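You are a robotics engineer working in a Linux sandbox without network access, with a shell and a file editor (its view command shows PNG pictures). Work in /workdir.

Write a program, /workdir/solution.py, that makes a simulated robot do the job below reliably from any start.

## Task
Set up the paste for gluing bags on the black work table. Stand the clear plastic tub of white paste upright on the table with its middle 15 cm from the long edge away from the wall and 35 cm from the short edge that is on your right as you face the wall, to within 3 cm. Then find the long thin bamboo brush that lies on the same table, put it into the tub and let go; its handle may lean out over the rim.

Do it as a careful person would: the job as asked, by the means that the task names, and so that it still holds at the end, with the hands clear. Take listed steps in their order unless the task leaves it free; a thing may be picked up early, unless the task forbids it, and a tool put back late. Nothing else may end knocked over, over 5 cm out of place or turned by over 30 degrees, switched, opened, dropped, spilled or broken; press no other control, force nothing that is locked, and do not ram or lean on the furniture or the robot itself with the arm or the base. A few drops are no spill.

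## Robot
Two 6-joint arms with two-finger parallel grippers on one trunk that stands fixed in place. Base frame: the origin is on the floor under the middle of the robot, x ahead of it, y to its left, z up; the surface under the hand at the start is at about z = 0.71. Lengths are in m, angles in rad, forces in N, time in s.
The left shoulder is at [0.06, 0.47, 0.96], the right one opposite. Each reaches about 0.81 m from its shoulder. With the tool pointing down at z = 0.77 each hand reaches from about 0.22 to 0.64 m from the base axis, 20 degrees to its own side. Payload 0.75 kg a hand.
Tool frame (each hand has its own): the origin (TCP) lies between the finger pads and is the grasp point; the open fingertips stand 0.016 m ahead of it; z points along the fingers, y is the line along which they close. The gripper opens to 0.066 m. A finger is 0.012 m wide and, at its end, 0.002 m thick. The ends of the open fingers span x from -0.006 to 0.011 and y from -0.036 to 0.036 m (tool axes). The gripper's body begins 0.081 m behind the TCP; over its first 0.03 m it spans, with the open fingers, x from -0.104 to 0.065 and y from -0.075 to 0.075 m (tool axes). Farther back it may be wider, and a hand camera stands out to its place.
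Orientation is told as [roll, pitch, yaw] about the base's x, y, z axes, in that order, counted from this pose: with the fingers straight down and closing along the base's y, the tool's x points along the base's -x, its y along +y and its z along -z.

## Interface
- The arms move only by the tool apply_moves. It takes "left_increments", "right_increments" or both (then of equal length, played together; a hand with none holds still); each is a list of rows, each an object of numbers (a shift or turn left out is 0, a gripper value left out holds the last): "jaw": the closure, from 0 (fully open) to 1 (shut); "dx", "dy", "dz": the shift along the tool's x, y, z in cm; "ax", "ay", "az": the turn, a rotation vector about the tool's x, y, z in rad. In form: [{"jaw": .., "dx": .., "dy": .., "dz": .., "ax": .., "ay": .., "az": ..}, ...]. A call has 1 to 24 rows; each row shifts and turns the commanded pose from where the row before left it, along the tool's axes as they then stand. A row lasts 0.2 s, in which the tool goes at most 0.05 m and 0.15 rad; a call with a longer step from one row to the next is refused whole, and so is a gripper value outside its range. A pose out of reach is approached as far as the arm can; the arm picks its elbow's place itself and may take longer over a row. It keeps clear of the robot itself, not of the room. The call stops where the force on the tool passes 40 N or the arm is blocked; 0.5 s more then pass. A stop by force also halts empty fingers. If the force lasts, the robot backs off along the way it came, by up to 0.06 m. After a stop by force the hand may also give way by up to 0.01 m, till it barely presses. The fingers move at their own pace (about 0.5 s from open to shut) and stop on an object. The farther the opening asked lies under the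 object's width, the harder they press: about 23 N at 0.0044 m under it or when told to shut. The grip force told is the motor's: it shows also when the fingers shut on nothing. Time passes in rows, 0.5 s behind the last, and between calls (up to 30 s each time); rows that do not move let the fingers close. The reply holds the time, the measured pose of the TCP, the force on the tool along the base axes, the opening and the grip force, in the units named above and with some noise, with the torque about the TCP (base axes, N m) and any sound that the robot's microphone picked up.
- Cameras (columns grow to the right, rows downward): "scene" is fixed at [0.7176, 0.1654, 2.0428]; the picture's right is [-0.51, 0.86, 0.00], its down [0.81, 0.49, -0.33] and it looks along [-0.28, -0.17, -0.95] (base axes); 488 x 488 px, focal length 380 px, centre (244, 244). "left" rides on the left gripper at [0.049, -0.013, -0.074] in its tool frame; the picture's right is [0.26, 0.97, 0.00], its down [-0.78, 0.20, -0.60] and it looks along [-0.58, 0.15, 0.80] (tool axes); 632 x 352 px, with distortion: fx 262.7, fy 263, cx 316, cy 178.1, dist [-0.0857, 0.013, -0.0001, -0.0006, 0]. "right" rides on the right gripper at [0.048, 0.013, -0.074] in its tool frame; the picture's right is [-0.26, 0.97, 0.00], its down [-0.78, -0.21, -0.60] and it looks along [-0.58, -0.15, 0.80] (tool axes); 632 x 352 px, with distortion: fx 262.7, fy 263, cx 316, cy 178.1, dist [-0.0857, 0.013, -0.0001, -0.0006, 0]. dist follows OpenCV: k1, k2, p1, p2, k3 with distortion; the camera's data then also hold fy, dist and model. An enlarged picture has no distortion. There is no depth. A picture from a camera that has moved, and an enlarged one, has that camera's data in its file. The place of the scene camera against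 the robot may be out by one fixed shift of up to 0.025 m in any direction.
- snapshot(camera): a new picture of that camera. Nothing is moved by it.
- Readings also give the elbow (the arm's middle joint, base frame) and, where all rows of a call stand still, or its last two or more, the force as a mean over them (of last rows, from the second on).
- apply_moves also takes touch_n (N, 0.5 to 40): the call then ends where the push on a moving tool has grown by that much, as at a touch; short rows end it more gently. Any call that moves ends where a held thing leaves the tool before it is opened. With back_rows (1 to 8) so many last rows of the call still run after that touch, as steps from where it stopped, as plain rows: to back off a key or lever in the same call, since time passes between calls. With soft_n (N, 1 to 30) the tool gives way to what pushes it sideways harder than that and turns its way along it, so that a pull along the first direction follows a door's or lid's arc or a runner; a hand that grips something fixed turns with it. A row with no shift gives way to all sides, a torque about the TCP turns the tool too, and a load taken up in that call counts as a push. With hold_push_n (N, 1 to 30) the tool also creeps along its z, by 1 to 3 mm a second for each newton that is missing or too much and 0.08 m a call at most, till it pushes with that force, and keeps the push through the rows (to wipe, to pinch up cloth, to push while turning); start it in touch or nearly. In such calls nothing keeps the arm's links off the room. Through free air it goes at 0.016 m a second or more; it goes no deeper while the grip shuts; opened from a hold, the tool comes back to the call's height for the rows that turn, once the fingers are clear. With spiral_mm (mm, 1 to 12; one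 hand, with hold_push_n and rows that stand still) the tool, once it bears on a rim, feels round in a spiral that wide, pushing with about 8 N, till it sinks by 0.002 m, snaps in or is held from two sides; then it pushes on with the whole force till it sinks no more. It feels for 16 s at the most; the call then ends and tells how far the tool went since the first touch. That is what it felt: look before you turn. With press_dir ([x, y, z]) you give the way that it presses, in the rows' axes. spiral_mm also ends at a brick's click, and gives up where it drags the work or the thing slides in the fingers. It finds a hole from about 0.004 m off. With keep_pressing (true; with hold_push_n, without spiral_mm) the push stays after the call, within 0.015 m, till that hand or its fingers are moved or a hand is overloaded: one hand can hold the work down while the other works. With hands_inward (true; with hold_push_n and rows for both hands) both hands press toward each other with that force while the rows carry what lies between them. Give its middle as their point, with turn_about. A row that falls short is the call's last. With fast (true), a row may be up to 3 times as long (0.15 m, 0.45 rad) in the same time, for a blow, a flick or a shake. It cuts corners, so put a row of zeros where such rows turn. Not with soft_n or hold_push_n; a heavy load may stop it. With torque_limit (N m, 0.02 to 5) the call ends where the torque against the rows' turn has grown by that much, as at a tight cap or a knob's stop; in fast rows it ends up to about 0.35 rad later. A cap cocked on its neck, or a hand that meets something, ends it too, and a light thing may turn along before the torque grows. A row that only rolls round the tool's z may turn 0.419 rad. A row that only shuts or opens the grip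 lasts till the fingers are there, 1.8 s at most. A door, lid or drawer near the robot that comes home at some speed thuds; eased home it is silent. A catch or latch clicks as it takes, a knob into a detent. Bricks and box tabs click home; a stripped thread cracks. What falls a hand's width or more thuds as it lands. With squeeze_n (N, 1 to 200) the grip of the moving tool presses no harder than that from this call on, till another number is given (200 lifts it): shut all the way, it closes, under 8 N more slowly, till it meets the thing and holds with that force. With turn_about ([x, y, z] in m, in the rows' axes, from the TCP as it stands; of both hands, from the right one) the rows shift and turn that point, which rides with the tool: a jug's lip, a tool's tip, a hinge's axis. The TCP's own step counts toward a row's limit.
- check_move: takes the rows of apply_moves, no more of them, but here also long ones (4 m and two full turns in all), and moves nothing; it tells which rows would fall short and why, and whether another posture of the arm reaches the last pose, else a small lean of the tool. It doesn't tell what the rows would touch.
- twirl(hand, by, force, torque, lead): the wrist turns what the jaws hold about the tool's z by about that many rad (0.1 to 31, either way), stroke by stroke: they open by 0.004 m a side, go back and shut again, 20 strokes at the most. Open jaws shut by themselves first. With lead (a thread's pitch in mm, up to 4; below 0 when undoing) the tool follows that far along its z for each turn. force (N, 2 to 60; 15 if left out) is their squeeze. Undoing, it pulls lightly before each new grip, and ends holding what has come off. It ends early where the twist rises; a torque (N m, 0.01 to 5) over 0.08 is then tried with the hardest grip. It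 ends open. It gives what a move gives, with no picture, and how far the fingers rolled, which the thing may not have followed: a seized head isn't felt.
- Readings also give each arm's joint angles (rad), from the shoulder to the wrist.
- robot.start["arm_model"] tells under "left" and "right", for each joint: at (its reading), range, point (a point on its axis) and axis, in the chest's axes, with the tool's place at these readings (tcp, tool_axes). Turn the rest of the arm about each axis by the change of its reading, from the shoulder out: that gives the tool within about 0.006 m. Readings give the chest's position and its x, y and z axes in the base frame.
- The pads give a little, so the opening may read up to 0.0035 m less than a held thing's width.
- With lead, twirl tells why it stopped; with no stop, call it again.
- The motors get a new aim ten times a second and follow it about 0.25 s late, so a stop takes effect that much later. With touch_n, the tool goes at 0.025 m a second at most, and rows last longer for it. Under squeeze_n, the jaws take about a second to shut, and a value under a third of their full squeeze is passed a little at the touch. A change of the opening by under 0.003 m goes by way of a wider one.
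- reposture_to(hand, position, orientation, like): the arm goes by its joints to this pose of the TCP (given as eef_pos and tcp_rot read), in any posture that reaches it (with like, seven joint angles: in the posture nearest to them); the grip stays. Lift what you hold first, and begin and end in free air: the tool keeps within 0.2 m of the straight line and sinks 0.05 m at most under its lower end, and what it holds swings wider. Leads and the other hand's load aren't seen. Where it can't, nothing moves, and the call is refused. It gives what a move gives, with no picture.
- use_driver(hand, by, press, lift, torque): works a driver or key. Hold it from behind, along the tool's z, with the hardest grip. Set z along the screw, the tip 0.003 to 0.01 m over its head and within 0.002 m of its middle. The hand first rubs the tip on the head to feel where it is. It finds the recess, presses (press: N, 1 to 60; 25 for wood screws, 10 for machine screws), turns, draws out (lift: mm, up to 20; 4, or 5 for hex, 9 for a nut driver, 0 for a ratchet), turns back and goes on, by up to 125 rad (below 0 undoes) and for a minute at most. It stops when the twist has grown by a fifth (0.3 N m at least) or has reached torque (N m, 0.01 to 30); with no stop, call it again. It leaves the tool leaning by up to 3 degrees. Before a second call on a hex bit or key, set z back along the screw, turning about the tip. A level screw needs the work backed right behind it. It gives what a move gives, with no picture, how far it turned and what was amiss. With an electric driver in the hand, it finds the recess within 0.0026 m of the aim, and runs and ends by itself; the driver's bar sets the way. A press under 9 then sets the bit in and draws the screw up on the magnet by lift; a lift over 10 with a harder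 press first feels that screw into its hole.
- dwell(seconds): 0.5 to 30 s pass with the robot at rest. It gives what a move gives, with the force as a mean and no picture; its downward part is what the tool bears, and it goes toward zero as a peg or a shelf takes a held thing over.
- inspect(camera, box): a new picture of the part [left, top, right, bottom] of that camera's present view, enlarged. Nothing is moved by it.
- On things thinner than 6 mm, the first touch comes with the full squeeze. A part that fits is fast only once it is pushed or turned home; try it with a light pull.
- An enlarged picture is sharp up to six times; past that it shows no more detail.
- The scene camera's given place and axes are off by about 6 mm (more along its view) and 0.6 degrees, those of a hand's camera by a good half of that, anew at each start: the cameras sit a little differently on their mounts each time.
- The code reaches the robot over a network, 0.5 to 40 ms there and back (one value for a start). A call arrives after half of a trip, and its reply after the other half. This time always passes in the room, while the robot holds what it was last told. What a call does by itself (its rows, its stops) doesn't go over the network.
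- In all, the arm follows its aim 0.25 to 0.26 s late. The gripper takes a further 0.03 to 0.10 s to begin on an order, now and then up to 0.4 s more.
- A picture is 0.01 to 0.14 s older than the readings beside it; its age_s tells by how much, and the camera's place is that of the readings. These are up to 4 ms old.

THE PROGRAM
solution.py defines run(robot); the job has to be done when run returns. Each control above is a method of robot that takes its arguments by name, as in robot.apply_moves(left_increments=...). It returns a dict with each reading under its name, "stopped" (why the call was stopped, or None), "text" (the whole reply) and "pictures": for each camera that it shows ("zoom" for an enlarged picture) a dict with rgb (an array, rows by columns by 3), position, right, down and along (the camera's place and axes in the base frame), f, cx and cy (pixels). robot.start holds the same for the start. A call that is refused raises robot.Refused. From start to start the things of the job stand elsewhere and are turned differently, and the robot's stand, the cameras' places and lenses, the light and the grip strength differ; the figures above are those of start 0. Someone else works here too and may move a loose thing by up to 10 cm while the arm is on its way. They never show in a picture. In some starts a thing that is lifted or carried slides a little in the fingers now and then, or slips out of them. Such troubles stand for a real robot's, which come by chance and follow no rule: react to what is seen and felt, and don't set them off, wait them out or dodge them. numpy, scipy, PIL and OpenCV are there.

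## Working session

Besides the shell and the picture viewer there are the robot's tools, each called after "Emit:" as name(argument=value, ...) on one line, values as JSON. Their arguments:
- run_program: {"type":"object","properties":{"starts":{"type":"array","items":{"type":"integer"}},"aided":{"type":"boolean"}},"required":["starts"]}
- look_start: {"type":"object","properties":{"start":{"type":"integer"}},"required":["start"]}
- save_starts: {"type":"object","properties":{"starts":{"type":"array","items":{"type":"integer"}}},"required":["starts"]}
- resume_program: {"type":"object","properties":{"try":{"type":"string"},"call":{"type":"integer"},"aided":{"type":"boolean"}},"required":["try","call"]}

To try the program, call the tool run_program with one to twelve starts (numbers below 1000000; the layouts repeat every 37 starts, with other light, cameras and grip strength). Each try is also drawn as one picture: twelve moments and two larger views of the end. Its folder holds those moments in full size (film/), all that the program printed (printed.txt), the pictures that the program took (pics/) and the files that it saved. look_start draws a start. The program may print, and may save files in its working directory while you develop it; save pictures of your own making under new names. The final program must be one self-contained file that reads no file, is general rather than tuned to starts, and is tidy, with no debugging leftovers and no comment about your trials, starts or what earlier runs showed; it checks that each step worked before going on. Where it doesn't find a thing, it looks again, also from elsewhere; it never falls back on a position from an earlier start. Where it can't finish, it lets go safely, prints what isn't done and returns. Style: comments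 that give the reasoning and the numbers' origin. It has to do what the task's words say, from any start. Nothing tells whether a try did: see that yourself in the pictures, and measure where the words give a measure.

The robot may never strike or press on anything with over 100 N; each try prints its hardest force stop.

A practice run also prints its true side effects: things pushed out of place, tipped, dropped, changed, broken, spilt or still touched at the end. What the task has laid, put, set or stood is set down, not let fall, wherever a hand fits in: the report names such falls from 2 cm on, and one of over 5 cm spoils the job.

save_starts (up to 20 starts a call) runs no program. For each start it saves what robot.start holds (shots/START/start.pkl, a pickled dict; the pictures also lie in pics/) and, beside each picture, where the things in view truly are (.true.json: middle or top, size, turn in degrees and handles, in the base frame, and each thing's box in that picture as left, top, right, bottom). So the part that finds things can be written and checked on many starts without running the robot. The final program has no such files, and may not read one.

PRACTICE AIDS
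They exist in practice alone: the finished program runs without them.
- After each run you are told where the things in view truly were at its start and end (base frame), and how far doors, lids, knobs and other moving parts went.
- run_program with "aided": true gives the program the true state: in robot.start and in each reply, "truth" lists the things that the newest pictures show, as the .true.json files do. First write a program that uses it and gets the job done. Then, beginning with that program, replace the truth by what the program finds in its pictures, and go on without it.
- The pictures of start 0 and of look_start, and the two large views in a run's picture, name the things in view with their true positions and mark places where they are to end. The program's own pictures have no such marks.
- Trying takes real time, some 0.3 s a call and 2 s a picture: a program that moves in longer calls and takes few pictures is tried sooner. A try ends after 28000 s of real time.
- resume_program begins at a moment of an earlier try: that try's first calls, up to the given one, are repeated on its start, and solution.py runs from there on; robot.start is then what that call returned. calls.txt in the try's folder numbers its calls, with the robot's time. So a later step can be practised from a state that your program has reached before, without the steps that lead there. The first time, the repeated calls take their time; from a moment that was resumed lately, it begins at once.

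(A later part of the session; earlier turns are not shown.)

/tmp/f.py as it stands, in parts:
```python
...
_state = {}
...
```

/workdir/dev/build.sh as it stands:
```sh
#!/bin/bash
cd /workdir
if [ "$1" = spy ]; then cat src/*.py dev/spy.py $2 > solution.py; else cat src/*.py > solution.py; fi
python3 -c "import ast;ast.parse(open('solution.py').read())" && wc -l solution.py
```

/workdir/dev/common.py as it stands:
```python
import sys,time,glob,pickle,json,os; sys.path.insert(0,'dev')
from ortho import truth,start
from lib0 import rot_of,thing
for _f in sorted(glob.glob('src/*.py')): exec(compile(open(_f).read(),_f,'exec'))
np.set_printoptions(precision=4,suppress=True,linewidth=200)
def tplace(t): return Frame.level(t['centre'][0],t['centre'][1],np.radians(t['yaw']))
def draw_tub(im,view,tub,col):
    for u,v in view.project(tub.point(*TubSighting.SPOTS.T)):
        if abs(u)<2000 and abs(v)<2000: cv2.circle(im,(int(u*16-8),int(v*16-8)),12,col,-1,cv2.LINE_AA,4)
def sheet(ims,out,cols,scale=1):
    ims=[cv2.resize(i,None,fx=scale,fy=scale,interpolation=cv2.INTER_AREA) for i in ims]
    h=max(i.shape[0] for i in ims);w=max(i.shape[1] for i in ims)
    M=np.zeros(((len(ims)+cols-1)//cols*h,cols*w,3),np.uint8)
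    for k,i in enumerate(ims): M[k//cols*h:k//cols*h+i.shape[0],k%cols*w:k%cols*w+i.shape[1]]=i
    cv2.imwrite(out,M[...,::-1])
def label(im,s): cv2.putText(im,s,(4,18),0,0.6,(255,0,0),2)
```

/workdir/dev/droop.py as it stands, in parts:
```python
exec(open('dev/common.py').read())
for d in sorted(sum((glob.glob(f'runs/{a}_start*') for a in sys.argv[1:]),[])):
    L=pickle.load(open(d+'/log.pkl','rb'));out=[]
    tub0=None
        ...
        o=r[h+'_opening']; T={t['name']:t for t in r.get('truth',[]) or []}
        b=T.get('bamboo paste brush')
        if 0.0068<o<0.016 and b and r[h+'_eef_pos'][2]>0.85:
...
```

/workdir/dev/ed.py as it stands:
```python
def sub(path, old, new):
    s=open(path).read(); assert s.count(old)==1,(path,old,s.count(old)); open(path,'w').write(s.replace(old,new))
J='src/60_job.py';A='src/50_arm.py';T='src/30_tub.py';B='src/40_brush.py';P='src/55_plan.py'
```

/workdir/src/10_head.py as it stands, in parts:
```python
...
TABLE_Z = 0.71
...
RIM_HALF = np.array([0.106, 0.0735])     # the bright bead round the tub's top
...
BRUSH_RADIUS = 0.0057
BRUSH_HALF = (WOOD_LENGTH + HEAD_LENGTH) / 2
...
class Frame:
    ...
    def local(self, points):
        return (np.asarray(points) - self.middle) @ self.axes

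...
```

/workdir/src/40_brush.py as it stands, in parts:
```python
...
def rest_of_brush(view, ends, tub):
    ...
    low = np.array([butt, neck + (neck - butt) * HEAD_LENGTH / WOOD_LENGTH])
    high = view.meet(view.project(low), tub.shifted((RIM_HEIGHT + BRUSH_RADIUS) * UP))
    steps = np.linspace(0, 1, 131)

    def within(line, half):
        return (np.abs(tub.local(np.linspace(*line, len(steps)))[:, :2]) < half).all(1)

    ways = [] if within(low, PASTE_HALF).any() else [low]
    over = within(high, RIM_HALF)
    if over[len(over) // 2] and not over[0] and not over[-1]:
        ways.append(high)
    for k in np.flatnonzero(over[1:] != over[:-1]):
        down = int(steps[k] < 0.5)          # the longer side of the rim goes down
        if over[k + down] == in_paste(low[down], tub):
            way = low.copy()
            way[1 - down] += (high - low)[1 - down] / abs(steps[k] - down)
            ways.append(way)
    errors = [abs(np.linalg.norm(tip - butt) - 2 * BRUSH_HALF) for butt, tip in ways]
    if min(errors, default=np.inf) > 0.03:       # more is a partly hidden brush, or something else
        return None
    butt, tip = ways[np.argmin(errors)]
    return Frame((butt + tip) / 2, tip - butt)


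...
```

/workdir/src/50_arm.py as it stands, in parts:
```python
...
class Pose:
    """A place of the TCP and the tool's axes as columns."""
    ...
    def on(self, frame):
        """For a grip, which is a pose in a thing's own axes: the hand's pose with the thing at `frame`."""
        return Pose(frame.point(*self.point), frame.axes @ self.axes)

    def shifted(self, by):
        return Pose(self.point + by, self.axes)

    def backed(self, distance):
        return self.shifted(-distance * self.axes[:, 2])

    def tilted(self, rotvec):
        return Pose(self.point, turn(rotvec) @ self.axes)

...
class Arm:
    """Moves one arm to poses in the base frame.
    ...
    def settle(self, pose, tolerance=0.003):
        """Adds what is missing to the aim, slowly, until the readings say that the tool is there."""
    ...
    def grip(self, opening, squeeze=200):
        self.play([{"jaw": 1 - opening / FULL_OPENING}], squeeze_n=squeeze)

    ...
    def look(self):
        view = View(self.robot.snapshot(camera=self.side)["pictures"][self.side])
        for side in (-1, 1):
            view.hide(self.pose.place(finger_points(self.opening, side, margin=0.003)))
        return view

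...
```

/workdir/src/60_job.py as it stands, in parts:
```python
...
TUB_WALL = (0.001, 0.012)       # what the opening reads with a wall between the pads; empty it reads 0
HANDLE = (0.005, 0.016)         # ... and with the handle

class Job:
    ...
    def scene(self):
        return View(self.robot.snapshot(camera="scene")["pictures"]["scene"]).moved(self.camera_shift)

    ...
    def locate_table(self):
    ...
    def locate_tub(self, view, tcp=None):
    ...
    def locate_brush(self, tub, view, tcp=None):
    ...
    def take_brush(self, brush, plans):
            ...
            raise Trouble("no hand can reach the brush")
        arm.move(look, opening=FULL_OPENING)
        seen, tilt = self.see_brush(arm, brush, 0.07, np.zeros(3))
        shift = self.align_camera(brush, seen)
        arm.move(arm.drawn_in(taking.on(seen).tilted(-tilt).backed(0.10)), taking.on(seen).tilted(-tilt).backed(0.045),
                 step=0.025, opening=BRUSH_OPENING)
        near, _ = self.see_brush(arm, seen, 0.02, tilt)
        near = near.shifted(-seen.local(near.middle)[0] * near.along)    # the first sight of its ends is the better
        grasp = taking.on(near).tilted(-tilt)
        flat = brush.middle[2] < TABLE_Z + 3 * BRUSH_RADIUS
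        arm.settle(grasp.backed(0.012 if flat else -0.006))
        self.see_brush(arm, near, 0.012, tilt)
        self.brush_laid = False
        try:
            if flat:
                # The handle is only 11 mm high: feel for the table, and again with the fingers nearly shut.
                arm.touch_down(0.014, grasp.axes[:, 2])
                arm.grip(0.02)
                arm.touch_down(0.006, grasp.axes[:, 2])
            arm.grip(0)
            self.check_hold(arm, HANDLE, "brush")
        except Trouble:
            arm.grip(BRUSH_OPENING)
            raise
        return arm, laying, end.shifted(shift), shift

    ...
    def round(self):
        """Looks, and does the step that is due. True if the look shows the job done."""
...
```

```bash
cd /workdir && for s in 46 48 50; do echo == $s; sed -n '/FAULT/,$p' runs/013_start$s/trace.txt | grep -E "\| B|survey" | sed -E 's/F=\[[^]]*\]//' | cut -c1-170; done; cat > dev/t_rest.py <<'E'
exec(open('dev/common.py').read())
import re
src=open('src/40_brush.py').read().replace("    if min(errors, default=np.inf) > 0.03:","    LAST[:]=[(round(1000*(np.linalg.norm(t-b)-2*BRUSH_HALF)),round(1000*(b[2]-0.71)),round(1000*(t[2]-0.71))) for b,t in ways]+[('high',round(1000*(np.linalg.norm(high[1]-high[0])-2*BRUSH_HALF)),(tub.local(high)[:,:2]*1000).round(0).tolist())]\n    if min(errors, default=np.inf) > 0.03:")
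LAST=[];exec(src)
class R:
    def __init__(s,L): s.L=L;s.start=L[0][2]
    def snapshot(s,camera): return s.L[s.c][2]
    def inspect(s,camera,box):
        s.k+=1; return s.L[s.c+s.k][2]
for d in sorted(sum((glob.glob(f'runs/{a}*') for a in sys.argv[1:]),[])):
    L=pickle.load(open(d+'/log.pkl','rb'));r=R(L);job=Job(r)
    for c,(n,kw,rep) in enumerate(L):
        if n=='snapshot' and kw['camera']=='scene':
            r.c=c;r.k=0
            if job.table is None: job.locate_table(); continue
            T={t['name']:t for l in L[:c+3] for t in l[2].get('truth',[]) or []}
            b=T['bamboo paste brush']
            if b['centre'][2]<0.73: continue
            try:
                v=job.scene();tub=job.locate_tub(v);br=job.locate_brush(tub,v)
            except Exception as e: print(d,c,'err',e);continue
            print(d[5:],c,'true z',b['centre'][2],'found',br and br.middle[2].round(3),LAST)
E
python3 dev/t_rest.py 013_ 012_
```

```text
== 46
#47 apply t=62.6 r [0.4647, -0.1775, 0.8845] o=0.0303  | B [0.464, -0.174, 0.786] y-74 t45 z0.777
    survey tub [ 0.4465 -0.163   0.71  ] 87 off [7. 4.] brush (array([ 0.4646, -0.1778,  0.7857]), -74, 0)
#62 apply t=77.9 r [0.4725, -0.19, 0.7876] o=0.0059  | B [0.464, -0.174, 0.786] y-74 t45 z0.778
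#63 apply t=79.6 r [0.4695, -0.1925, 0.8684] o=0.0059  | T [0.445, -0.16, 0.745] y-92 t0 z0.71 | B [0.461, -0.176, 0.867] y-73 t42 z0.858
#64 apply t=84.3 r [0.4453, -0.1702, 0.885] o=0.0059  | B [0.441, -0.187, 0.89] y88 t54 z0.829
#66 apply t=86.5 r [0.4528, -0.1918, 0.8222] o=0.0059  | B [0.448, -0.209, 0.827] y89 t55 z0.761
#68 apply t=88.1 r [0.4528, -0.1927, 0.8213] o=0.0067  | B [0.448, -0.209, 0.827] y89 t55 z0.76
#69 apply t=89.5 r [0.4562, -0.2085, 0.7813] o=0.0067  | B [0.452, -0.225, 0.787] y91 t58 z0.718
#70 apply t=90.2 r [0.4563, -0.2099, 0.7772] o=0.0067  | B [0.452, -0.226, 0.783] y92 t58 z0.714
#71 apply t=91.1 r [0.4569, -0.2093, 0.7767] o=0.0296  | B [0.449, -0.21, 0.766] y92 t23 z0.711
    survey tub [ 0.4485 -0.1618  0.71  ] -92 off [8. 3.] brush (array([ 0.4514, -0.2127,  0.7646]), 91, -22)
== 48
#57 apply t=80.8 r [0.3613, -0.0789, 0.8704] o=0.0302  | B [0.362, -0.052, 0.786] y-122 t0 z0.779
    survey tub [ 0.3825 -0.1105  0.71  ] 90 off [9. 2.] brush (array([ 0.3514, -0.0527,  0.7857]), -121, 0)
#72 apply t=95.5 r [0.3584, -0.0699, 0.7869] o=0.0077  | B [0.364, -0.053, 0.786] y-122 t3 z0.78
#73 apply t=97.2 r [0.3543, -0.0745, 0.8664] o=0.0076  | B [0.36, -0.058, 0.865] y-122 t4 z0.855
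#74 apply t=99.5 r [0.3975, -0.1075, 0.8722] o=0.0076  | B [0.397, -0.091, 0.88] y-87 t29 z0.813
#76 apply t=101.6 r [0.3886, -0.0798, 0.8179] o=0.0076  | B [0.389, -0.063, 0.826] y-89 t30 z0.759
#78 apply t=103.2 r [0.3885, -0.0783, 0.8171] o=0.0081  | B [0.389, -0.062, 0.825] y-89 t30 z0.758
#79 apply t=104.6 r [0.387, -0.0651, 0.7763] o=0.0081  | B [0.388, -0.049, 0.785] y-90 t32 z0.715
#80 apply t=105.4 r [0.3877, -0.06, 0.7735] o=0.0081  | B [0.388, -0.044, 0.782] y-90 t32 z0.712
#81 apply t=106.7 r [0.3875, -0.0602, 0.7733] o=0.0301  | B [0.391, -0.06, 0.766] y-90 t23 z0.711
    survey tub [ 0.401  -0.1177  0.71  ] -90 off [9. 1.] brush (array([ 0.3984, -0.0678,  0.7646]), -89, -22)
== 50
#43 apply t=62.9 r [0.4152, -0.1139, 0.8857] o=0.0304  [heard: thud] | B [0.42, -0.143, 0.766] y115 t23 z0.711
    survey tub [ 0.3986 -0.1088  0.71  ] -90 off [4. 5.] brush (array([ 0.4232, -0.1518,  0.7612]), 114, -20)
#57 apply t=79.6 r [0.4201, -0.124, 0.7552] o=0.0056  | T [0.395, -0.101, 0.745] y-91 t0 z0.71 | B [0.424, -0.142, 0.766] y116 t23 z0.711
#58 apply t=81.5 r [0.4164, -0.1261, 0.8686] o=0.0056  | B [0.421, -0.143, 0.879] y117 t23 z0.824
#59 apply t=83.0 r [0.3932, -0.114, 0.8901] o=0.0056  | B [0.388, -0.132, 0.903] y90 t26 z0.84
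#61 apply t=85.4 r [0.4113, -0.1348, 0.8184] o=0.0056  | B [0.406, -0.152, 0.83] y91 t29 z0.763
#63 apply t=86.6 r [0.4119, -0.1352, 0.8175] o=0.0059  | B [0.406, -0.153, 0.83] y90 t29 z0.763
#64 apply t=88.0 r [0.4038, -0.1477, 0.7732] o=0.0059  | B [0.397, -0.165, 0.785] y89 t31 z0.713
#65 apply t=88.7 r [0.401, -0.147, 0.7679] o=0.0059  | B [0.394, -0.165, 0.779] y90 t29 z0.711
#66 apply t=89.6 r [0.4012, -0.1477, 0.7669] o=0.03  | B [0.394, -0.151, 0.766] y90 t23 z0.711
    survey tub [ 0.391  -0.0983  0.71  ] -90 off [3. 5.] brush (array([ 0.3895, -0.149 ,  0.7646]), 90, -22)
012_start39 52 true z 0.766 found 0.765 [(5, 104, 6), ('high', -48, [[-166.0, -9.0], [43.0, 19.0]])]
012_start39 73 true z 0.766 found 0.765 [(7, 104, 6), ('high', -47, [[166.0, 10.0], [-44.0, -21.0]])]
012_start40 52 true z 0.766 found 0.765 [(4, 104, 6), ('high', -6, [[179.0, -3.0], [-76.0, -8.0]])]
012_start40 75 true z 0.766 found 0.765 [(3, 104, 6), ('high', -5, [[179.0, -5.0], [-77.0, -7.0]])]
012_start41 73 true z 0.766 found 0.765 [(46, 76, 76), (6, 105, 6), ('high', 46, [[197.0, -16.0], [-108.0, 14.0]])]
012_start41 94 true z 0.766 found 0.765 [(4, 105, 6), ('high', 41, [[195.0, -13.0], [-105.0, 13.0]])]
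012_start42 55 true z 0.766 found 0.765 [(4, 104, 6), ('high', -16, [[-175.0, 17.0], [67.0, -14.0]])]
012_start42 77 true z 0.766 found 0.764 [(3, 103, 6), ('high', -15, [[175.0, -21.0], [-68.0, 12.0]])]
012_start43 68 true z 0.766 found 0.764 [(3, 103, 6), ('high', -40, [[167.0, 20.0], [-49.0, -19.0]])]
012_start43 91 true z 0.766 found 0.764 [(3, 103, 6), ('high', -44, [[166.0, 20.0], [-47.0, -17.0]])]
012_start44 81 true z 0.766 found 0.765 [(5, 105, 6), ('high', 17, [[188.0, -16.0], [-88.0, 13.0]])]
012_start44 101 true z 0.766 found 0.765 [(6, 105, 6), ('high', 20, [[188.0, -19.0], [-90.0, 13.0]])]
012_start44 121 true z 0.766 found 0.765 [(5, 105, 6), ('high', 19, [[187.0, -22.0], [-89.0, 16.0]])]
012_start45 51 true z 0.766 found 0.765 [(4, 104, 6), ('high', -42, [[168.0, 19.0], [-48.0, -7.0]])]
012_start45 72 true z 0.766 found 0.764 [(3, 103, 6), ('high', -42, [[168.0, 18.0], [-49.0, -4.0]])]
012_start47 51 true z 0.766 found 0.765 [(4, 105, 6), ('high', 24, [[189.0, -1.0], [-94.0, 19.0]])]
012_start47 73 true z 0.766 found 0.765 [(4, 105, 6), ('high', 23, [[188.0, -4.0], [-93.0, 22.0]])]
013_start46 50 true z 0.786 found 0.786 [(1, 76, 76), ('high', 1, [[110.0, 22.0], [-138.0, -60.0]])]
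013_start46 74 true z 0.766 found 0.765 [(4, 104, 6), ('high', 7, [[183.0, 3.0], [-83.0, 18.0]])]
013_start48 61 true z 0.786 found 0.786 [(2, 76, 76), ('high', 2, [[170.0, -37.0], [-55.0, 99.0]])]
013_start48 84 true z 0.766 found 0.765 [(5, 104, 6), ('high', -34, [[-171.0, -10.0], [55.0, 12.0]])]
013_start49 64 true z 0.766 found 0.764 [(6, 103, 6), ('high', -54, [[-164.0, -2.0], [41.0, 9.0]])]
013_start49 88 true z 0.766 found 0.765 [(3, 105, 6), ('high', 27, [[190.0, 17.0], [-96.0, 6.0]])]
013_start50 46 true z 0.766 found 0.761 [(4, 97, 6), ('high', -3, [[164.0, 69.0], [-84.0, -0.0]])]
013_start50 69 true z 0.766 found 0.765 [(5, 104, 6), ('high', 13, [[185.0, -12.0], [-86.0, 23.0]])]
013_start51 46 true z 0.786 found 0.786 [(3, 76, 76), ('high', 3, [[-140.0, -18.0], [122.0, 8.0]])]
013_start51 69 true z 0.766 found 0.765 [(5, 105, 6), ('high', 15, [[-187.0, 21.0], [87.0, -10.0]])]
013_start52 46 true z 0.766 found 0.765 [(3, 104, 6), ('high', -23, [[-172.0, -8.0], [60.0, 39.0]])]
013_start52 70 true z 0.766 found 0.765 [(3, 104, 6), ('high', -2, [[180.0, -11.0], [-77.0, 20.0]])]
013_start53 84 true z 0.787 found 0.786 [(2, 76, 76), ('high', 2, [[-138.0, 6.0], [122.0, -28.0]])]
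013_start53 108 true z 0.767 found 0.764 [(7, 103, 6), ('high', -23, [[173.0, -18.0], [-63.0, 6.0]])]
013_start54 50 true z 0.786 found 0.758 [(-13, 91, 6), ('high', 3, [[152.0, 31.0], [-105.0, -25.0]])]
013_start54 60 true z 0.785 found 0.758 [(-13, 91, 6), ('high', 3, [[152.0, 30.0], [-105.0, -25.0]])]
013_start54 70 true z 0.785 found 0.758 [(-13, 91, 6), ('high', 3, [[152.0, 31.0], [-105.0, -25.0]])]
013_start54 80 true z 0.785 found 0.758 [(-13, 91, 6), ('high', 3, [[152.0, 31.0], [-105.0, -25.0]])]
013_start54 93 true z 0.785 found 0.758 [(-13, 91, 6), ('high', 3, [[152.0, 31.0], [-105.0, -25.0]])]
013_start54 103 true z 0.785 found 0.758 [(-13, 91, 6), ('high', 3, [[152.0, 31.0], [-105.0, -25.0]])]
013_start54 113 true z 0.785 found 0.758 [(-13, 91, 6), ('high', 3, [[152.0, 31.0], [-105.0, -25.0]])]
```

```bash
cd /workdir && python3 - <<'E'
exec(open('dev/ed.py').read())
sub(B,'''    over = within(high, RIM_HALF)
    if over[len(over) // 2] and not over[0] and not over[-1]:
        ways.append(high)
''','''    over = within(high, RIM_HALF)
    if over[len(over) // 2] and not within(high, RIM_HALF - 0.012)[[0, -1]].any():     # an end may lie on the bead
        ways.append(high)
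''')
sub(J,'''        grasp = taking.on(near).tilted(-tilt)
        flat = brush.middle[2] < TABLE_Z + 3 * BRUSH_RADIUS
        arm.settle(grasp.backed(0.012 if flat else -0.006))
''','''        grasp = taking.on(near).tilted(-tilt)
        # On the table, the last bit is felt for. Up on the tub there is room for a deeper, safer grip.
        flat = brush.middle[2] < TABLE_Z + 3 * BRUSH_RADIUS
        deeper = 0.0 if flat else 0.006
        arm.settle(grasp.backed(0.012 if flat else -deeper))
''')
sub(J,"        return arm, laying, end.shifted(shift), shift","        return arm, laying.backed(-deeper), end.shifted(shift), shift")
sub(J,"HANDLE = (0.005, 0.016) ","HANDLE = (0.003, 0.016) ")
E
python3 dev/t_rest.py 013_start54 013_start49 012_start41 | cut -c1-100
cat > dev/release.py <<'E'
exec(open('dev/common.py').read())
for d in sorted(sum((glob.glob(f'runs/{a}_start*') for a in sys.argv[1:]),[])):
    L=pickle.load(open(d+'/log.pkl','rb'));out=[]
    for c,(n,kw,r) in enumerate(L):
        if n=='apply_moves' and kw.get('squeeze_n')==3:
            k=c+1
            while 'squeeze_n' not in L[k][1]: k+=1
            h='left' if 'left_increments' in kw else 'right'
            f=lambda r:[t for t in r.get('truth',[]) or [] if 'brush' in t['name']]
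            a,b=f(L[k-1][2]),f(L[k][2])
            if a and b: out.append(f"fall {1000*(a[0]['centre'][2]-b[0]['centre'][2]):.0f} tip {1000*(a[0]['foot_top_z'][0]-0.711):.0f} o {L[k-1][2][h+'_opening']} {'STOP' if L[k-1][2]['stopped'] else ''}")
    print(d[5:],out)
E
python3 dev/release.py 010 011 012 013
```

```text
012_start41 73 true z 0.766 found 0.765 [(46, 76, 76), (6, 105, 6), ('high', 46, [[197.0, -16.0], [-
012_start41 94 true z 0.766 found 0.765 [(41, 76, 76), (4, 105, 6), ('high', 41, [[195.0, -13.0], [-
013_start49 64 true z 0.766 found 0.764 [(6, 103, 6), ('high', -54, [[-164.0, -2.0], [41.0, 9.0]])]
013_start49 88 true z 0.766 found 0.765 [(27, 76, 76), (3, 105, 6), ('high', 27, [[190.0, 17.0], [-9
013_start54 50 true z 0.786 found 0.786 [(3, 76, 76), (-13, 91, 6), ('high', 3, [[152.0, 31.0], [-10
013_start54 60 true z 0.785 found 0.786 [(3, 76, 76), (-13, 91, 6), ('high', 3, [[152.0, 30.0], [-10
013_start54 70 true z 0.785 found 0.786 [(3, 76, 76), (-13, 91, 6), ('high', 3, [[152.0, 31.0], [-10
013_start54 80 true z 0.785 found 0.786 [(3, 76, 76), (-13, 91, 6), ('high', 3, [[152.0, 31.0], [-10
013_start54 93 true z 0.785 found 0.786 [(3, 76, 76), (-13, 91, 6), ('high', 3, [[152.0, 31.0], [-10
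013_start54 103 true z 0.785 found 0.786 [(3, 76, 76), (-13, 91, 6), ('high', 3, [[152.0, 31.0], [-1
013_start54 113 true z 0.785 found 0.786 [(3, 76, 76), (-13, 91, 6), ('high', 3, [[152.0, 31.0], [-1
010_start20 ['fall 4 tip -1 o 0.0096 ']
010_start21 ['fall 7 tip 0 o 0.0093 ']
010_start22 ['fall 4 tip -1 o 0.0093 ', 'fall 3 tip 0 o 0.0095 ']
010_start23 ['fall 4 tip -1 o 0.0095 ']
010_start24 ['fall 9 tip 0 o 0.0091 ']
010_start25 ['fall 4 tip 0 o 0.0096 ']
010_start26 ['fall 11 tip 0 o 0.0092 ']
010_start27 ['fall 7 tip -1 o 0.0097 ']
010_start28 ['fall 9 tip 0 o 0.0091 ']
010_start29 ['fall 8 tip 0 o 0.0096 ']
010_start30 ['fall 5 tip 0 o 0.007 ']
010_start31 ['fall 9 tip 0 o 0.0092 ']
011_start20 ['fall 3 tip 0 o 0.0095 ']
011_start21 ['fall 5 tip 0 o 0.0096 ']
011_start22 ['fall 6 tip 0 o 0.0095 ']
011_start31 ['fall 10 tip 0 o 0.0092 ']
011_start32 ['fall 8 tip -1 o 0.0073 ']
011_start33 ['fall 7 tip -1 o 0.0096 ']
011_start34 ['fall 5 tip 0 o 0.0094 ']
011_start35 ['fall 11 tip 0 o 0.0093 ']
011_start36 ['fall 6 tip 0 o 0.0092 ']
011_start38 ['fall 3 tip 0 o 0.0064 STOP']
011_start47 ['fall 3 tip 0 o 0.0095 ']
011_start57 ['fall 3 tip 0 o 0.0096 ']
012_start39 ['fall 6 tip 0 o 0.0096 ']
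012_start40 ['fall 4 tip -1 o 0.0095 ']
012_start41 ['fall 6 tip -1 o 0.0096 ']
012_start42 ['fall 5 tip 3 o 0.0094 ']
012_start43 ['fall 9 tip 0 o 0.0094 ']
012_start44 ['fall 4 tip 1 o 0.0056 STOP']
012_start45 ['fall 2 tip 0 o 0.0099 ']
012_start47 ['fall 3 tip 0 o 0.0095 ']
013_start46 ['fall 17 tip 3 o 0.0067 ']
013_start48 ['fall 16 tip 1 o 0.0081 ']
013_start49 ['fall 18 tip 3 o 0.007 ']
013_start50 ['fall 13 tip 0 o 0.0059 ']
013_start51 ['fall 16 tip 1 o 0.0078 ']
013_start52 ['fall 11 tip 7 o 0.0066 ']
013_start53 ['fall 2 tip -1 o 0.0072 ']
013_start54 []
```

```bash
cd /workdir && cat >> dev/fault.py <<'E'
_mv = Arm.move
def _move(self, *poses, step=0.04, opening=None):
    if FAULT2 and not _state.get('tub') and 0.001 < self.opening < 0.0068 and step == 0.02 and np.linalg.norm(poses[-1].point - self.aim.point) > 0.06:
        _state['tub'] = True
        _mv(self, Pose((poses[-1].point + self.aim.point) / 2, self.aim.axes), step=step)
        print('FAULT tub')
        self.grip(0.04); _mv(self, self.aim.backed(0.04)); self.grip(0)
        return _mv(self, poses[-1].backed(0.04), step=step)
    return _mv(self, *poses, step=step, opening=opening)
Arm.move = _move
E
(echo "FAULT='drop';FAULT2=True"; cat dev/fault.py) > /tmp/f.py; dev/build.sh spy /tmp/f.py
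```

```text
1375 solution.py
```

Emit:
run_program(starts=[54,55,56,58,59,60,61,62], aided=true)

```text
start 54: the program ran to its end; ended at 114 s after 93 calls; force stops 0; side effects: none; picture: runs/014_start54/film.png
truly, at the start (base frame, m): clear paste tub middle [0.376, 0.117, 0.745], turned -90.0 degrees; black work table top [0.609, 0.15, 0.71], turned -90.0 degrees; bamboo paste brush middle [0.574, -0.266, 0.715], turned 113.0 degrees; paper bag middle [0.772, -0.248, 0.79], its own corners [[0.705, -0.236, 0.792], [0.704, -0.244, 0.792], [0.891, -0.369, 0.79], [0.916, -0.16, 0.789]], 81% lying open; yellow card former middle [0.598, 0.143, 0.711], turned 0.0 degrees; unfinished paper bag middle [0.598, 0.015, 0.712], its own corners [[0.594, -0.05, 0.716], [0.602, -0.05, 0.716], [0.703, 0.15, 0.711], [0.493, 0.15, 0.711]], 85% lying open; paper bag middle [0.808, -0.278, 0.793], its own corners [[0.741, -0.268, 0.794], [0.743, -0.26, 0.794], [0.96, -0.202, 0.792], [0.916, -0.409, 0.788]], 80% lying open; paper bag middle [0.817, -0.255, 0.769], turned 81.0 degrees; paper bag middle [0.815, -0.265, 0.763], turned 83.0 degrees; paper bag middle [0.828, -0.257, 0.786], turned 83.0 degrees
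truly, at the end (base frame, m): clear paste tub middle [0.397, -0.093, 0.745], turned -89.0 degrees; black work table top [0.609, 0.15, 0.71], turned -90.0 degrees; bamboo paste brush middle [0.391, -0.142, 0.766], turned 90.0 degrees
#0 start | T [0.376, 0.117, 0.745] y-90 t0 z0.71 | B [0.574, -0.266, 0.715] y113 t0 z0.709
FAULT tub
Looking again: the tub isn't in the right hand.
FAULT drop
Looking again: the brush isn't in the right hand.
Done: the tub stands 8 mm from its place, with the brush in it.

start 55: the program ran to its end; ended at 318 s after 189 calls; force stops 0; side effects: paste tub tipped; spilled 21 ml or g; brush was dropped, not set down; something was spilt; bamboo paste brush was let fall 11 cm into its place; picture: runs/014_start55/film.png
truly, at the start (base frame, m): clear paste tub middle [0.303, 0.118, 0.745], turned -90.0 degrees; black work table top [0.61, 0.15, 0.71], turned -90.0 degrees; bamboo paste brush middle [0.564, -0.298, 0.715], turned -76.0 degrees; unfinished paper bag middle [0.598, 0.015, 0.712], its own corners [[0.594, -0.05, 0.716], [0.602, -0.05, 0.716], [0.703, 0.15, 0.711], [0.493, 0.15, 0.711]], 85% lying open; yellow card former middle [0.598, 0.142, 0.711], turned 0.0 degrees
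truly, at the end (base frame, m): clear paste tub middle [0.397, -0.017, 0.79], turned -95.0 degrees; black work table top [0.61, 0.15, 0.71], turned -90.0 degrees; bamboo paste brush middle [0.465, -0.094, 0.718], turned -144.0 degrees
#0 start | T [0.303, 0.118, 0.745] y-90 t0 z0.71 | B [0.564, -0.298, 0.715] y-76 t0 z0.709
FAULT tub
Looking again: the tub isn't in the right hand.
Looking again: the brush isn't where it was.
FAULT drop
Looking again: the brush isn't in the right hand.
Looking again: the tub can't be found standing on the table.
Looking again: the tub can't be found standing on the table.
Looking again: the tub isn't where it was.
Looking again: the tub can't be found standing on the table.
Looking again: the tub isn't where it was.
Not done: the tub isn't at its place, and the brush isn't in it.

start 56: the program ran to its end; ended at 176 s after 152 calls; force stops 0; side effects: brush was dropped, not set down; bamboo paste brush was let fall 12 cm into its place; picture: runs/014_start56/film.png
truly, at the start (base frame, m): clear paste tub middle [0.387, 0.194, 0.745], turned -90.0 degrees; black work table top [0.66, 0.15, 0.71], turned -90.0 degrees; bamboo paste brush middle [0.509, -0.402, 0.715], turned -176.0 degrees; unfinished paper bag middle [0.648, 0.015, 0.712], its own corners [[0.644, -0.05, 0.716], [0.652, -0.05, 0.716], [0.753, 0.15, 0.711], [0.543, 0.15, 0.711]], 85% lying open
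truly, at the end (base frame, m): clear paste tub middle [0.449, -0.103, 0.745], turned -95.0 degrees; black work table top [0.66, 0.15, 0.71], turned -90.0 degrees; bamboo paste brush middle [0.466, -0.055, 0.765], turned -119.0 degrees
#0 start | T [0.387, 0.194, 0.745] y-90 t0 z0.71 | B [0.509, -0.402, 0.715] y-176 t0 z0.709
FAULT tub
Looking again: the tub isn't in the left hand.
FAULT drop
Looking again: the brush isn't in the right hand.
Looking again: the brush isn't where it was.
Looking again: the brush isn't where it was.
Looking again: the brush isn't where it was.
Looking again: the brush isn't where it was.
Looking again: the brush isn't where it was.
Looking again: the brush isn't where it was.
Not done: the brush isn't laid in the tub.

start 58: the program ran to its end; ended at 133 s after 107 calls; force stops 0; side effects: brush was dropped, not set down; bamboo paste brush was let fall 9 cm into its place; picture: runs/014_start58/film.png
truly, at the start (base frame, m): clear paste tub middle [0.347, 0.18, 0.745], turned -90.0 degrees; black work table top [0.66, 0.1, 0.71], turned -90.0 degrees; bamboo paste brush middle [0.521, -0.414, 0.715], turned 23.0 degrees; unfinished paper bag middle [0.648, -0.035, 0.712], its own corners [[0.644, -0.1, 0.716], [0.652, -0.1, 0.716], [0.753, 0.1, 0.711], [0.543, 0.1, 0.711]], 85% lying open
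truly, at the end (base frame, m): clear paste tub middle [0.441, -0.142, 0.745], turned -91.0 degrees; black work table top [0.66, 0.1, 0.71], turned -90.0 degrees; bamboo paste brush middle [0.439, -0.192, 0.766], turned 91.0 degrees
#0 start | T [0.347, 0.18, 0.745] y-90 t0 z0.71 | B [0.521, -0.414, 0.715] y23 t0 z0.709
FAULT tub
Looking again: the tub isn't in the right hand.
Looking again: the brush isn't where it was.
FAULT drop
Looking again: the brush isn't in the right hand.
Done: the tub stands 7 mm from its place, with the brush in it.

start 59: the program ran to its end; ended at 134 s after 111 calls; force stops 0; side effects: brush was dropped, not set down; bamboo paste brush was let fall 10 cm into its place; picture: runs/014_start59/film.png
truly, at the start (base frame, m): clear paste tub middle [0.392, 0.04, 0.745], turned -90.0 degrees; black work table top [0.61, 0.15, 0.71], turned -90.0 degrees; bamboo paste brush middle [0.488, -0.397, 0.715], turned -150.0 degrees; unfinished paper bag middle [0.598, 0.015, 0.712], its own corners [[0.594, -0.05, 0.716], [0.602, -0.05, 0.716], [0.703, 0.15, 0.711], [0.493, 0.15, 0.711]], 85% lying open; yellow card former middle [0.598, 0.142, 0.711], turned 0.0 degrees; paper bag middle [0.772, -0.248, 0.79], its own corners [[0.705, -0.236, 0.792], [0.704, -0.244, 0.792], [0.891, -0.369, 0.79], [0.916, -0.16, 0.789]], 81% lying open
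truly, at the end (base frame, m): clear paste tub middle [0.4, -0.093, 0.745], turned -91.0 degrees; black work table top [0.61, 0.15, 0.71], turned -90.0 degrees; bamboo paste brush middle [0.411, -0.143, 0.766], turned 94.0 degrees
#0 start | T [0.392, 0.04, 0.745] y-90 t0 z0.71 | B [0.488, -0.397, 0.715] y-150 t5 z0.708
FAULT tub
Looking again: the tub isn't in the right hand.
Looking again: the brush isn't where it was.
FAULT drop
Looking again: the brush isn't in the right hand.
Done: the tub stands 11 mm from its place, with the brush in it.

start 60: the program ran to its end; ended at 129 s after 101 calls; force stops 0; side effects: none; picture: runs/014_start60/film.png
truly, at the start (base frame, m): clear paste tub middle [0.383, 0.213, 0.745], turned -90.0 degrees; black work table top [0.61, 0.1, 0.71], turned -90.0 degrees; bamboo paste brush middle [0.503, -0.356, 0.715], turned 138.0 degrees; yellow card former middle [0.598, 0.092, 0.711], turned 0.0 degrees
truly, at the end (base frame, m): clear paste tub middle [0.394, -0.151, 0.745], turned -92.0 degrees; black work table top [0.61, 0.1, 0.71], turned -90.0 degrees; bamboo paste brush middle [0.382, -0.2, 0.766], turned 86.0 degrees
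#0 start | T [0.383, 0.213, 0.745] y-90 t0 z0.71 | B [0.503, -0.356, 0.715] y138 t0 z0.709
FAULT tub
Looking again: the tub isn't in the left hand.
FAULT drop
Looking again: the brush isn't in the right hand.
Done: the tub stands 7 mm from its place, with the brush in it.

start 61: the program ran to its end; ended at 129 s after 103 calls; force stops 0; side effects: brush was dropped, not set down; bamboo paste brush was let fall 8 cm into its place; picture: runs/014_start61/film.png
truly, at the start (base frame, m): clear paste tub middle [0.31, 0.153, 0.745], turned -90.0 degrees; black work table top [0.61, 0.15, 0.71], turned -90.0 degrees; bamboo paste brush middle [0.571, -0.279, 0.715], turned -92.0 degrees; yellow card former middle [0.598, 0.142, 0.711], turned 0.0 degrees; unfinished paper bag middle [0.598, 0.015, 0.712], its own corners [[0.594, -0.05, 0.716], [0.602, -0.05, 0.716], [0.703, 0.15, 0.711], [0.493, 0.15, 0.711]], 85% lying open
truly, at the end (base frame, m): clear paste tub middle [0.396, -0.101, 0.745], turned -88.0 degrees; black work table top [0.61, 0.15, 0.71], turned -90.0 degrees; bamboo paste brush middle [0.389, -0.151, 0.766], turned 89.0 degrees
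#0 start | T [0.31, 0.153, 0.745] y-90 t0 z0.71 | B [0.571, -0.279, 0.715] y-92 t0 z0.709
FAULT tub
Looking again: the tub isn't in the right hand.
FAULT drop
Looking again: the brush isn't in the right hand.
Done: the tub stands 6 mm from its place, with the brush in it.

start 62: the program ran to its end; ended at 231 s after 175 calls; force stops 1, the hardest at 40 N; side effects: none; picture: runs/014_start62/film.png
truly, at the start (base frame, m): clear paste tub middle [0.357, 0.037, 0.745], turned -90.0 degrees; black work table top [0.61, 0.15, 0.71], turned -90.0 degrees; bamboo paste brush middle [0.538, -0.263, 0.715], turned 83.0 degrees; yellow card former middle [0.598, 0.142, 0.711], turned 0.0 degrees; unfinished paper bag middle [0.598, 0.015, 0.712], its own corners [[0.594, -0.05, 0.716], [0.602, -0.05, 0.716], [0.703, 0.15, 0.711], [0.493, 0.15, 0.711]], 85% lying open
truly, at the end (base frame, m): clear paste tub middle [0.387, -0.09, 0.745], turned -88.0 degrees; black work table top [0.61, 0.15, 0.71], turned -90.0 degrees; bamboo paste brush middle [0.46, -0.356, 0.715], turned 1.0 degrees
#0 start | T [0.357, 0.037, 0.745] y-90 t0 z0.71 | B [0.538, -0.263, 0.715] y83 t0 z0.709
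FAULT tub
Looking again: the tub isn't in the right hand.
Looking again: the right arm stopped: stopped in row 9 (right hand): the held thing left the tool; the command
Looking again: the right arm stopped: stopped in row 7 (right hand): the held thing left the tool; the command
Looking again: the brush isn't where it was.
Looking again: the right arm stopped: stopped in row 1 (right hand): the force on the tool passed its limit at
Not done: the tub isn't at its place, and the brush isn't in it.
```

```bash
cd /workdir && sed -n '/FAULT drop/,$p' runs/014_start55/trace.txt | sed -E 's/F=\[[^]]*\]//' | cut -c1-200 | head -50; echo ======; sed -n '/FAULT drop/,$p' runs/014_start56/trace.txt | sed -E 's/F=\[[^]]*\]//' | cut -c1-200 | head -32
```

```text
FAULT drop
#80 apply t=102.8 r [0.3773, -0.088, 0.8775] o=0.0305  [heard: thud] | T [0.397, -0.017, 0.79] y-95 t63 z0.684 | B [0.465, -0.094, 0.718] y-144 t36 z0.707
#81 apply t=103.7 r [0.3778, -0.0876, 0.8776] o=0.0  | B [0.465, -0.094, 0.718] y-144 t39 z0.707
Looking again: the brush isn't in the right hand.
#82 apply t=105.0 r [0.3717, -0.1067, 0.9153] o=0.0 
#83 apply t=108.0 r [0.1222, -0.2178, 1.0135] o=0.0661 
#84 snaps scene
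#85 inspe
#86 inspe
#87 inspe
#88 apply t=116.7 l [0.1779, 0.166, 1.0122] o=0.0661 
#89 snaps left
#90 apply t=123.2 l [0.3466, 0.3118, 1.0112] o=0.0661 
#91 snaps left
#92 apply t=128.7 l [0.3819, 0.5326, 1.0079] o=0.0661 
#93 snaps left
#94 apply t=132.1 l [0.1198, 0.2247, 1.0207] o=0.0661 
#95 apply t=134.8 r [0.3781, -0.5342, 1.0073] o=0.0661 
#96 snaps right
#97 apply t=137.2 r [0.3467, -0.3169, 1.0084] o=0.0661 
#98 snaps right
#99 apply t=142.8 r [0.18, -0.167, 1.0062] o=0.0661 
#100 snaps right
#101 apply t=150.8 r [0.1218, -0.2173, 1.013] o=0.0661 
Looking again: the tub can't be found standing on the table.
#102 snaps scene
#103 inspe
#104 inspe
#105 inspe
#106 apply t=159.4 l [0.1781, 0.1662, 1.012] o=0.0661 
#107 snaps left
#108 apply t=165.8 l [0.3447, 0.3113, 1.011] o=0.0661 
#109 snaps left
#110 apply t=171.2 l [0.3802, 0.532, 1.0081] o=0.0661 
#111 snaps left
#112 apply t=174.6 l [0.119, 0.2251, 1.0208] o=0.0661 
#113 apply t=177.4 r [0.3772, -0.5343, 1.0076] o=0.0661 
#114 snaps right
#115 apply t=179.7 r [0.3462, -0.3159, 1.0081] o=0.0661 
#116 snaps right
#117 apply t=185.0 r [0.1797, -0.1657, 1.0065] o=0.0661 
#118 snaps right
#119 apply t=192.4 r [0.122, -0.2181, 1.0131] o=0.0661 
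Looking again: the tub can't be found standing on the table.
#120 snaps scene
#121 inspe
#122 inspe
#123 inspe
#124 apply t=200.7 l [0.1774, 0.1664, 1.0117] o=0.0661 
#125 snaps left
======
FAULT drop
#69 apply t=86.9 r [0.4595, -0.0646, 0.889] o=0.0297  | B [0.466, -0.055, 0.765] y-119 t22 z0.711
#70 apply t=87.8 r [0.4595, -0.0645, 0.8889] o=0.0 
Looking again: the brush isn't in the right hand.
#71 apply t=90.9 r [0.1229, -0.22, 1.0139] o=0.0656 
#72 snaps scene
#73 inspe
#74 inspe
    survey tub [ 0.4531 -0.0961  0.71  ] 85 off [ 6. 12.] brush (array([ 0.4701, -0.047 ,  0.7631]), -119, -21)
#75 check every row is in reach
#76 apply t=95.5 r [0.417, -0.1398, 0.8431] o=0.0656 
#77 snaps right
    see_brush [ 5. -0. -0.] yaw 5.4 tilt [10.  -5.4] at [ 0.4677 -0.0512  0.7612]
#78 apply t=97.5 r [0.464, -0.0664, 0.8137] o=0.0337 
#79 snaps right
    see_brush [26.  5.  0.] yaw -0.2 tilt [10.  -5.4] at [ 0.463  -0.0756  0.7519]
#80 apply t=99.1 r [0.4618, -0.0678, 0.7618] o=0.0337 
#81 apply t=99.8 r [0.4654, -0.0682, 0.7595] o=0.0337 
#82 snaps right
Looking again: the brush isn't where it was.
#83 apply t=101.8 r [0.4616, -0.0719, 0.8492] o=0.0337 
#84 apply t=104.5 r [0.1215, -0.2193, 1.0138] o=0.0656 
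#85 snaps scene
#86 inspe
#87 inspe
    survey tub [ 0.4508 -0.1004  0.71  ] 85 off [ 6. 12.] brush (array([ 0.4677, -0.0512,  0.7631]), -119, -21)
#88 check every row is in reach
#89 apply t=109.1 r [0.4141, -0.1436, 0.8423] o=0.0656 
#90 snaps right
    see_brush [ 2. -1.  0.] yaw 5.4 tilt [10.  -5.4] at [ 0.4663 -0.0526  0.7624]
#91 apply t=111.2 r [0.4632, -0.0681, 0.815] o=0.0337 
#92 snaps right
```

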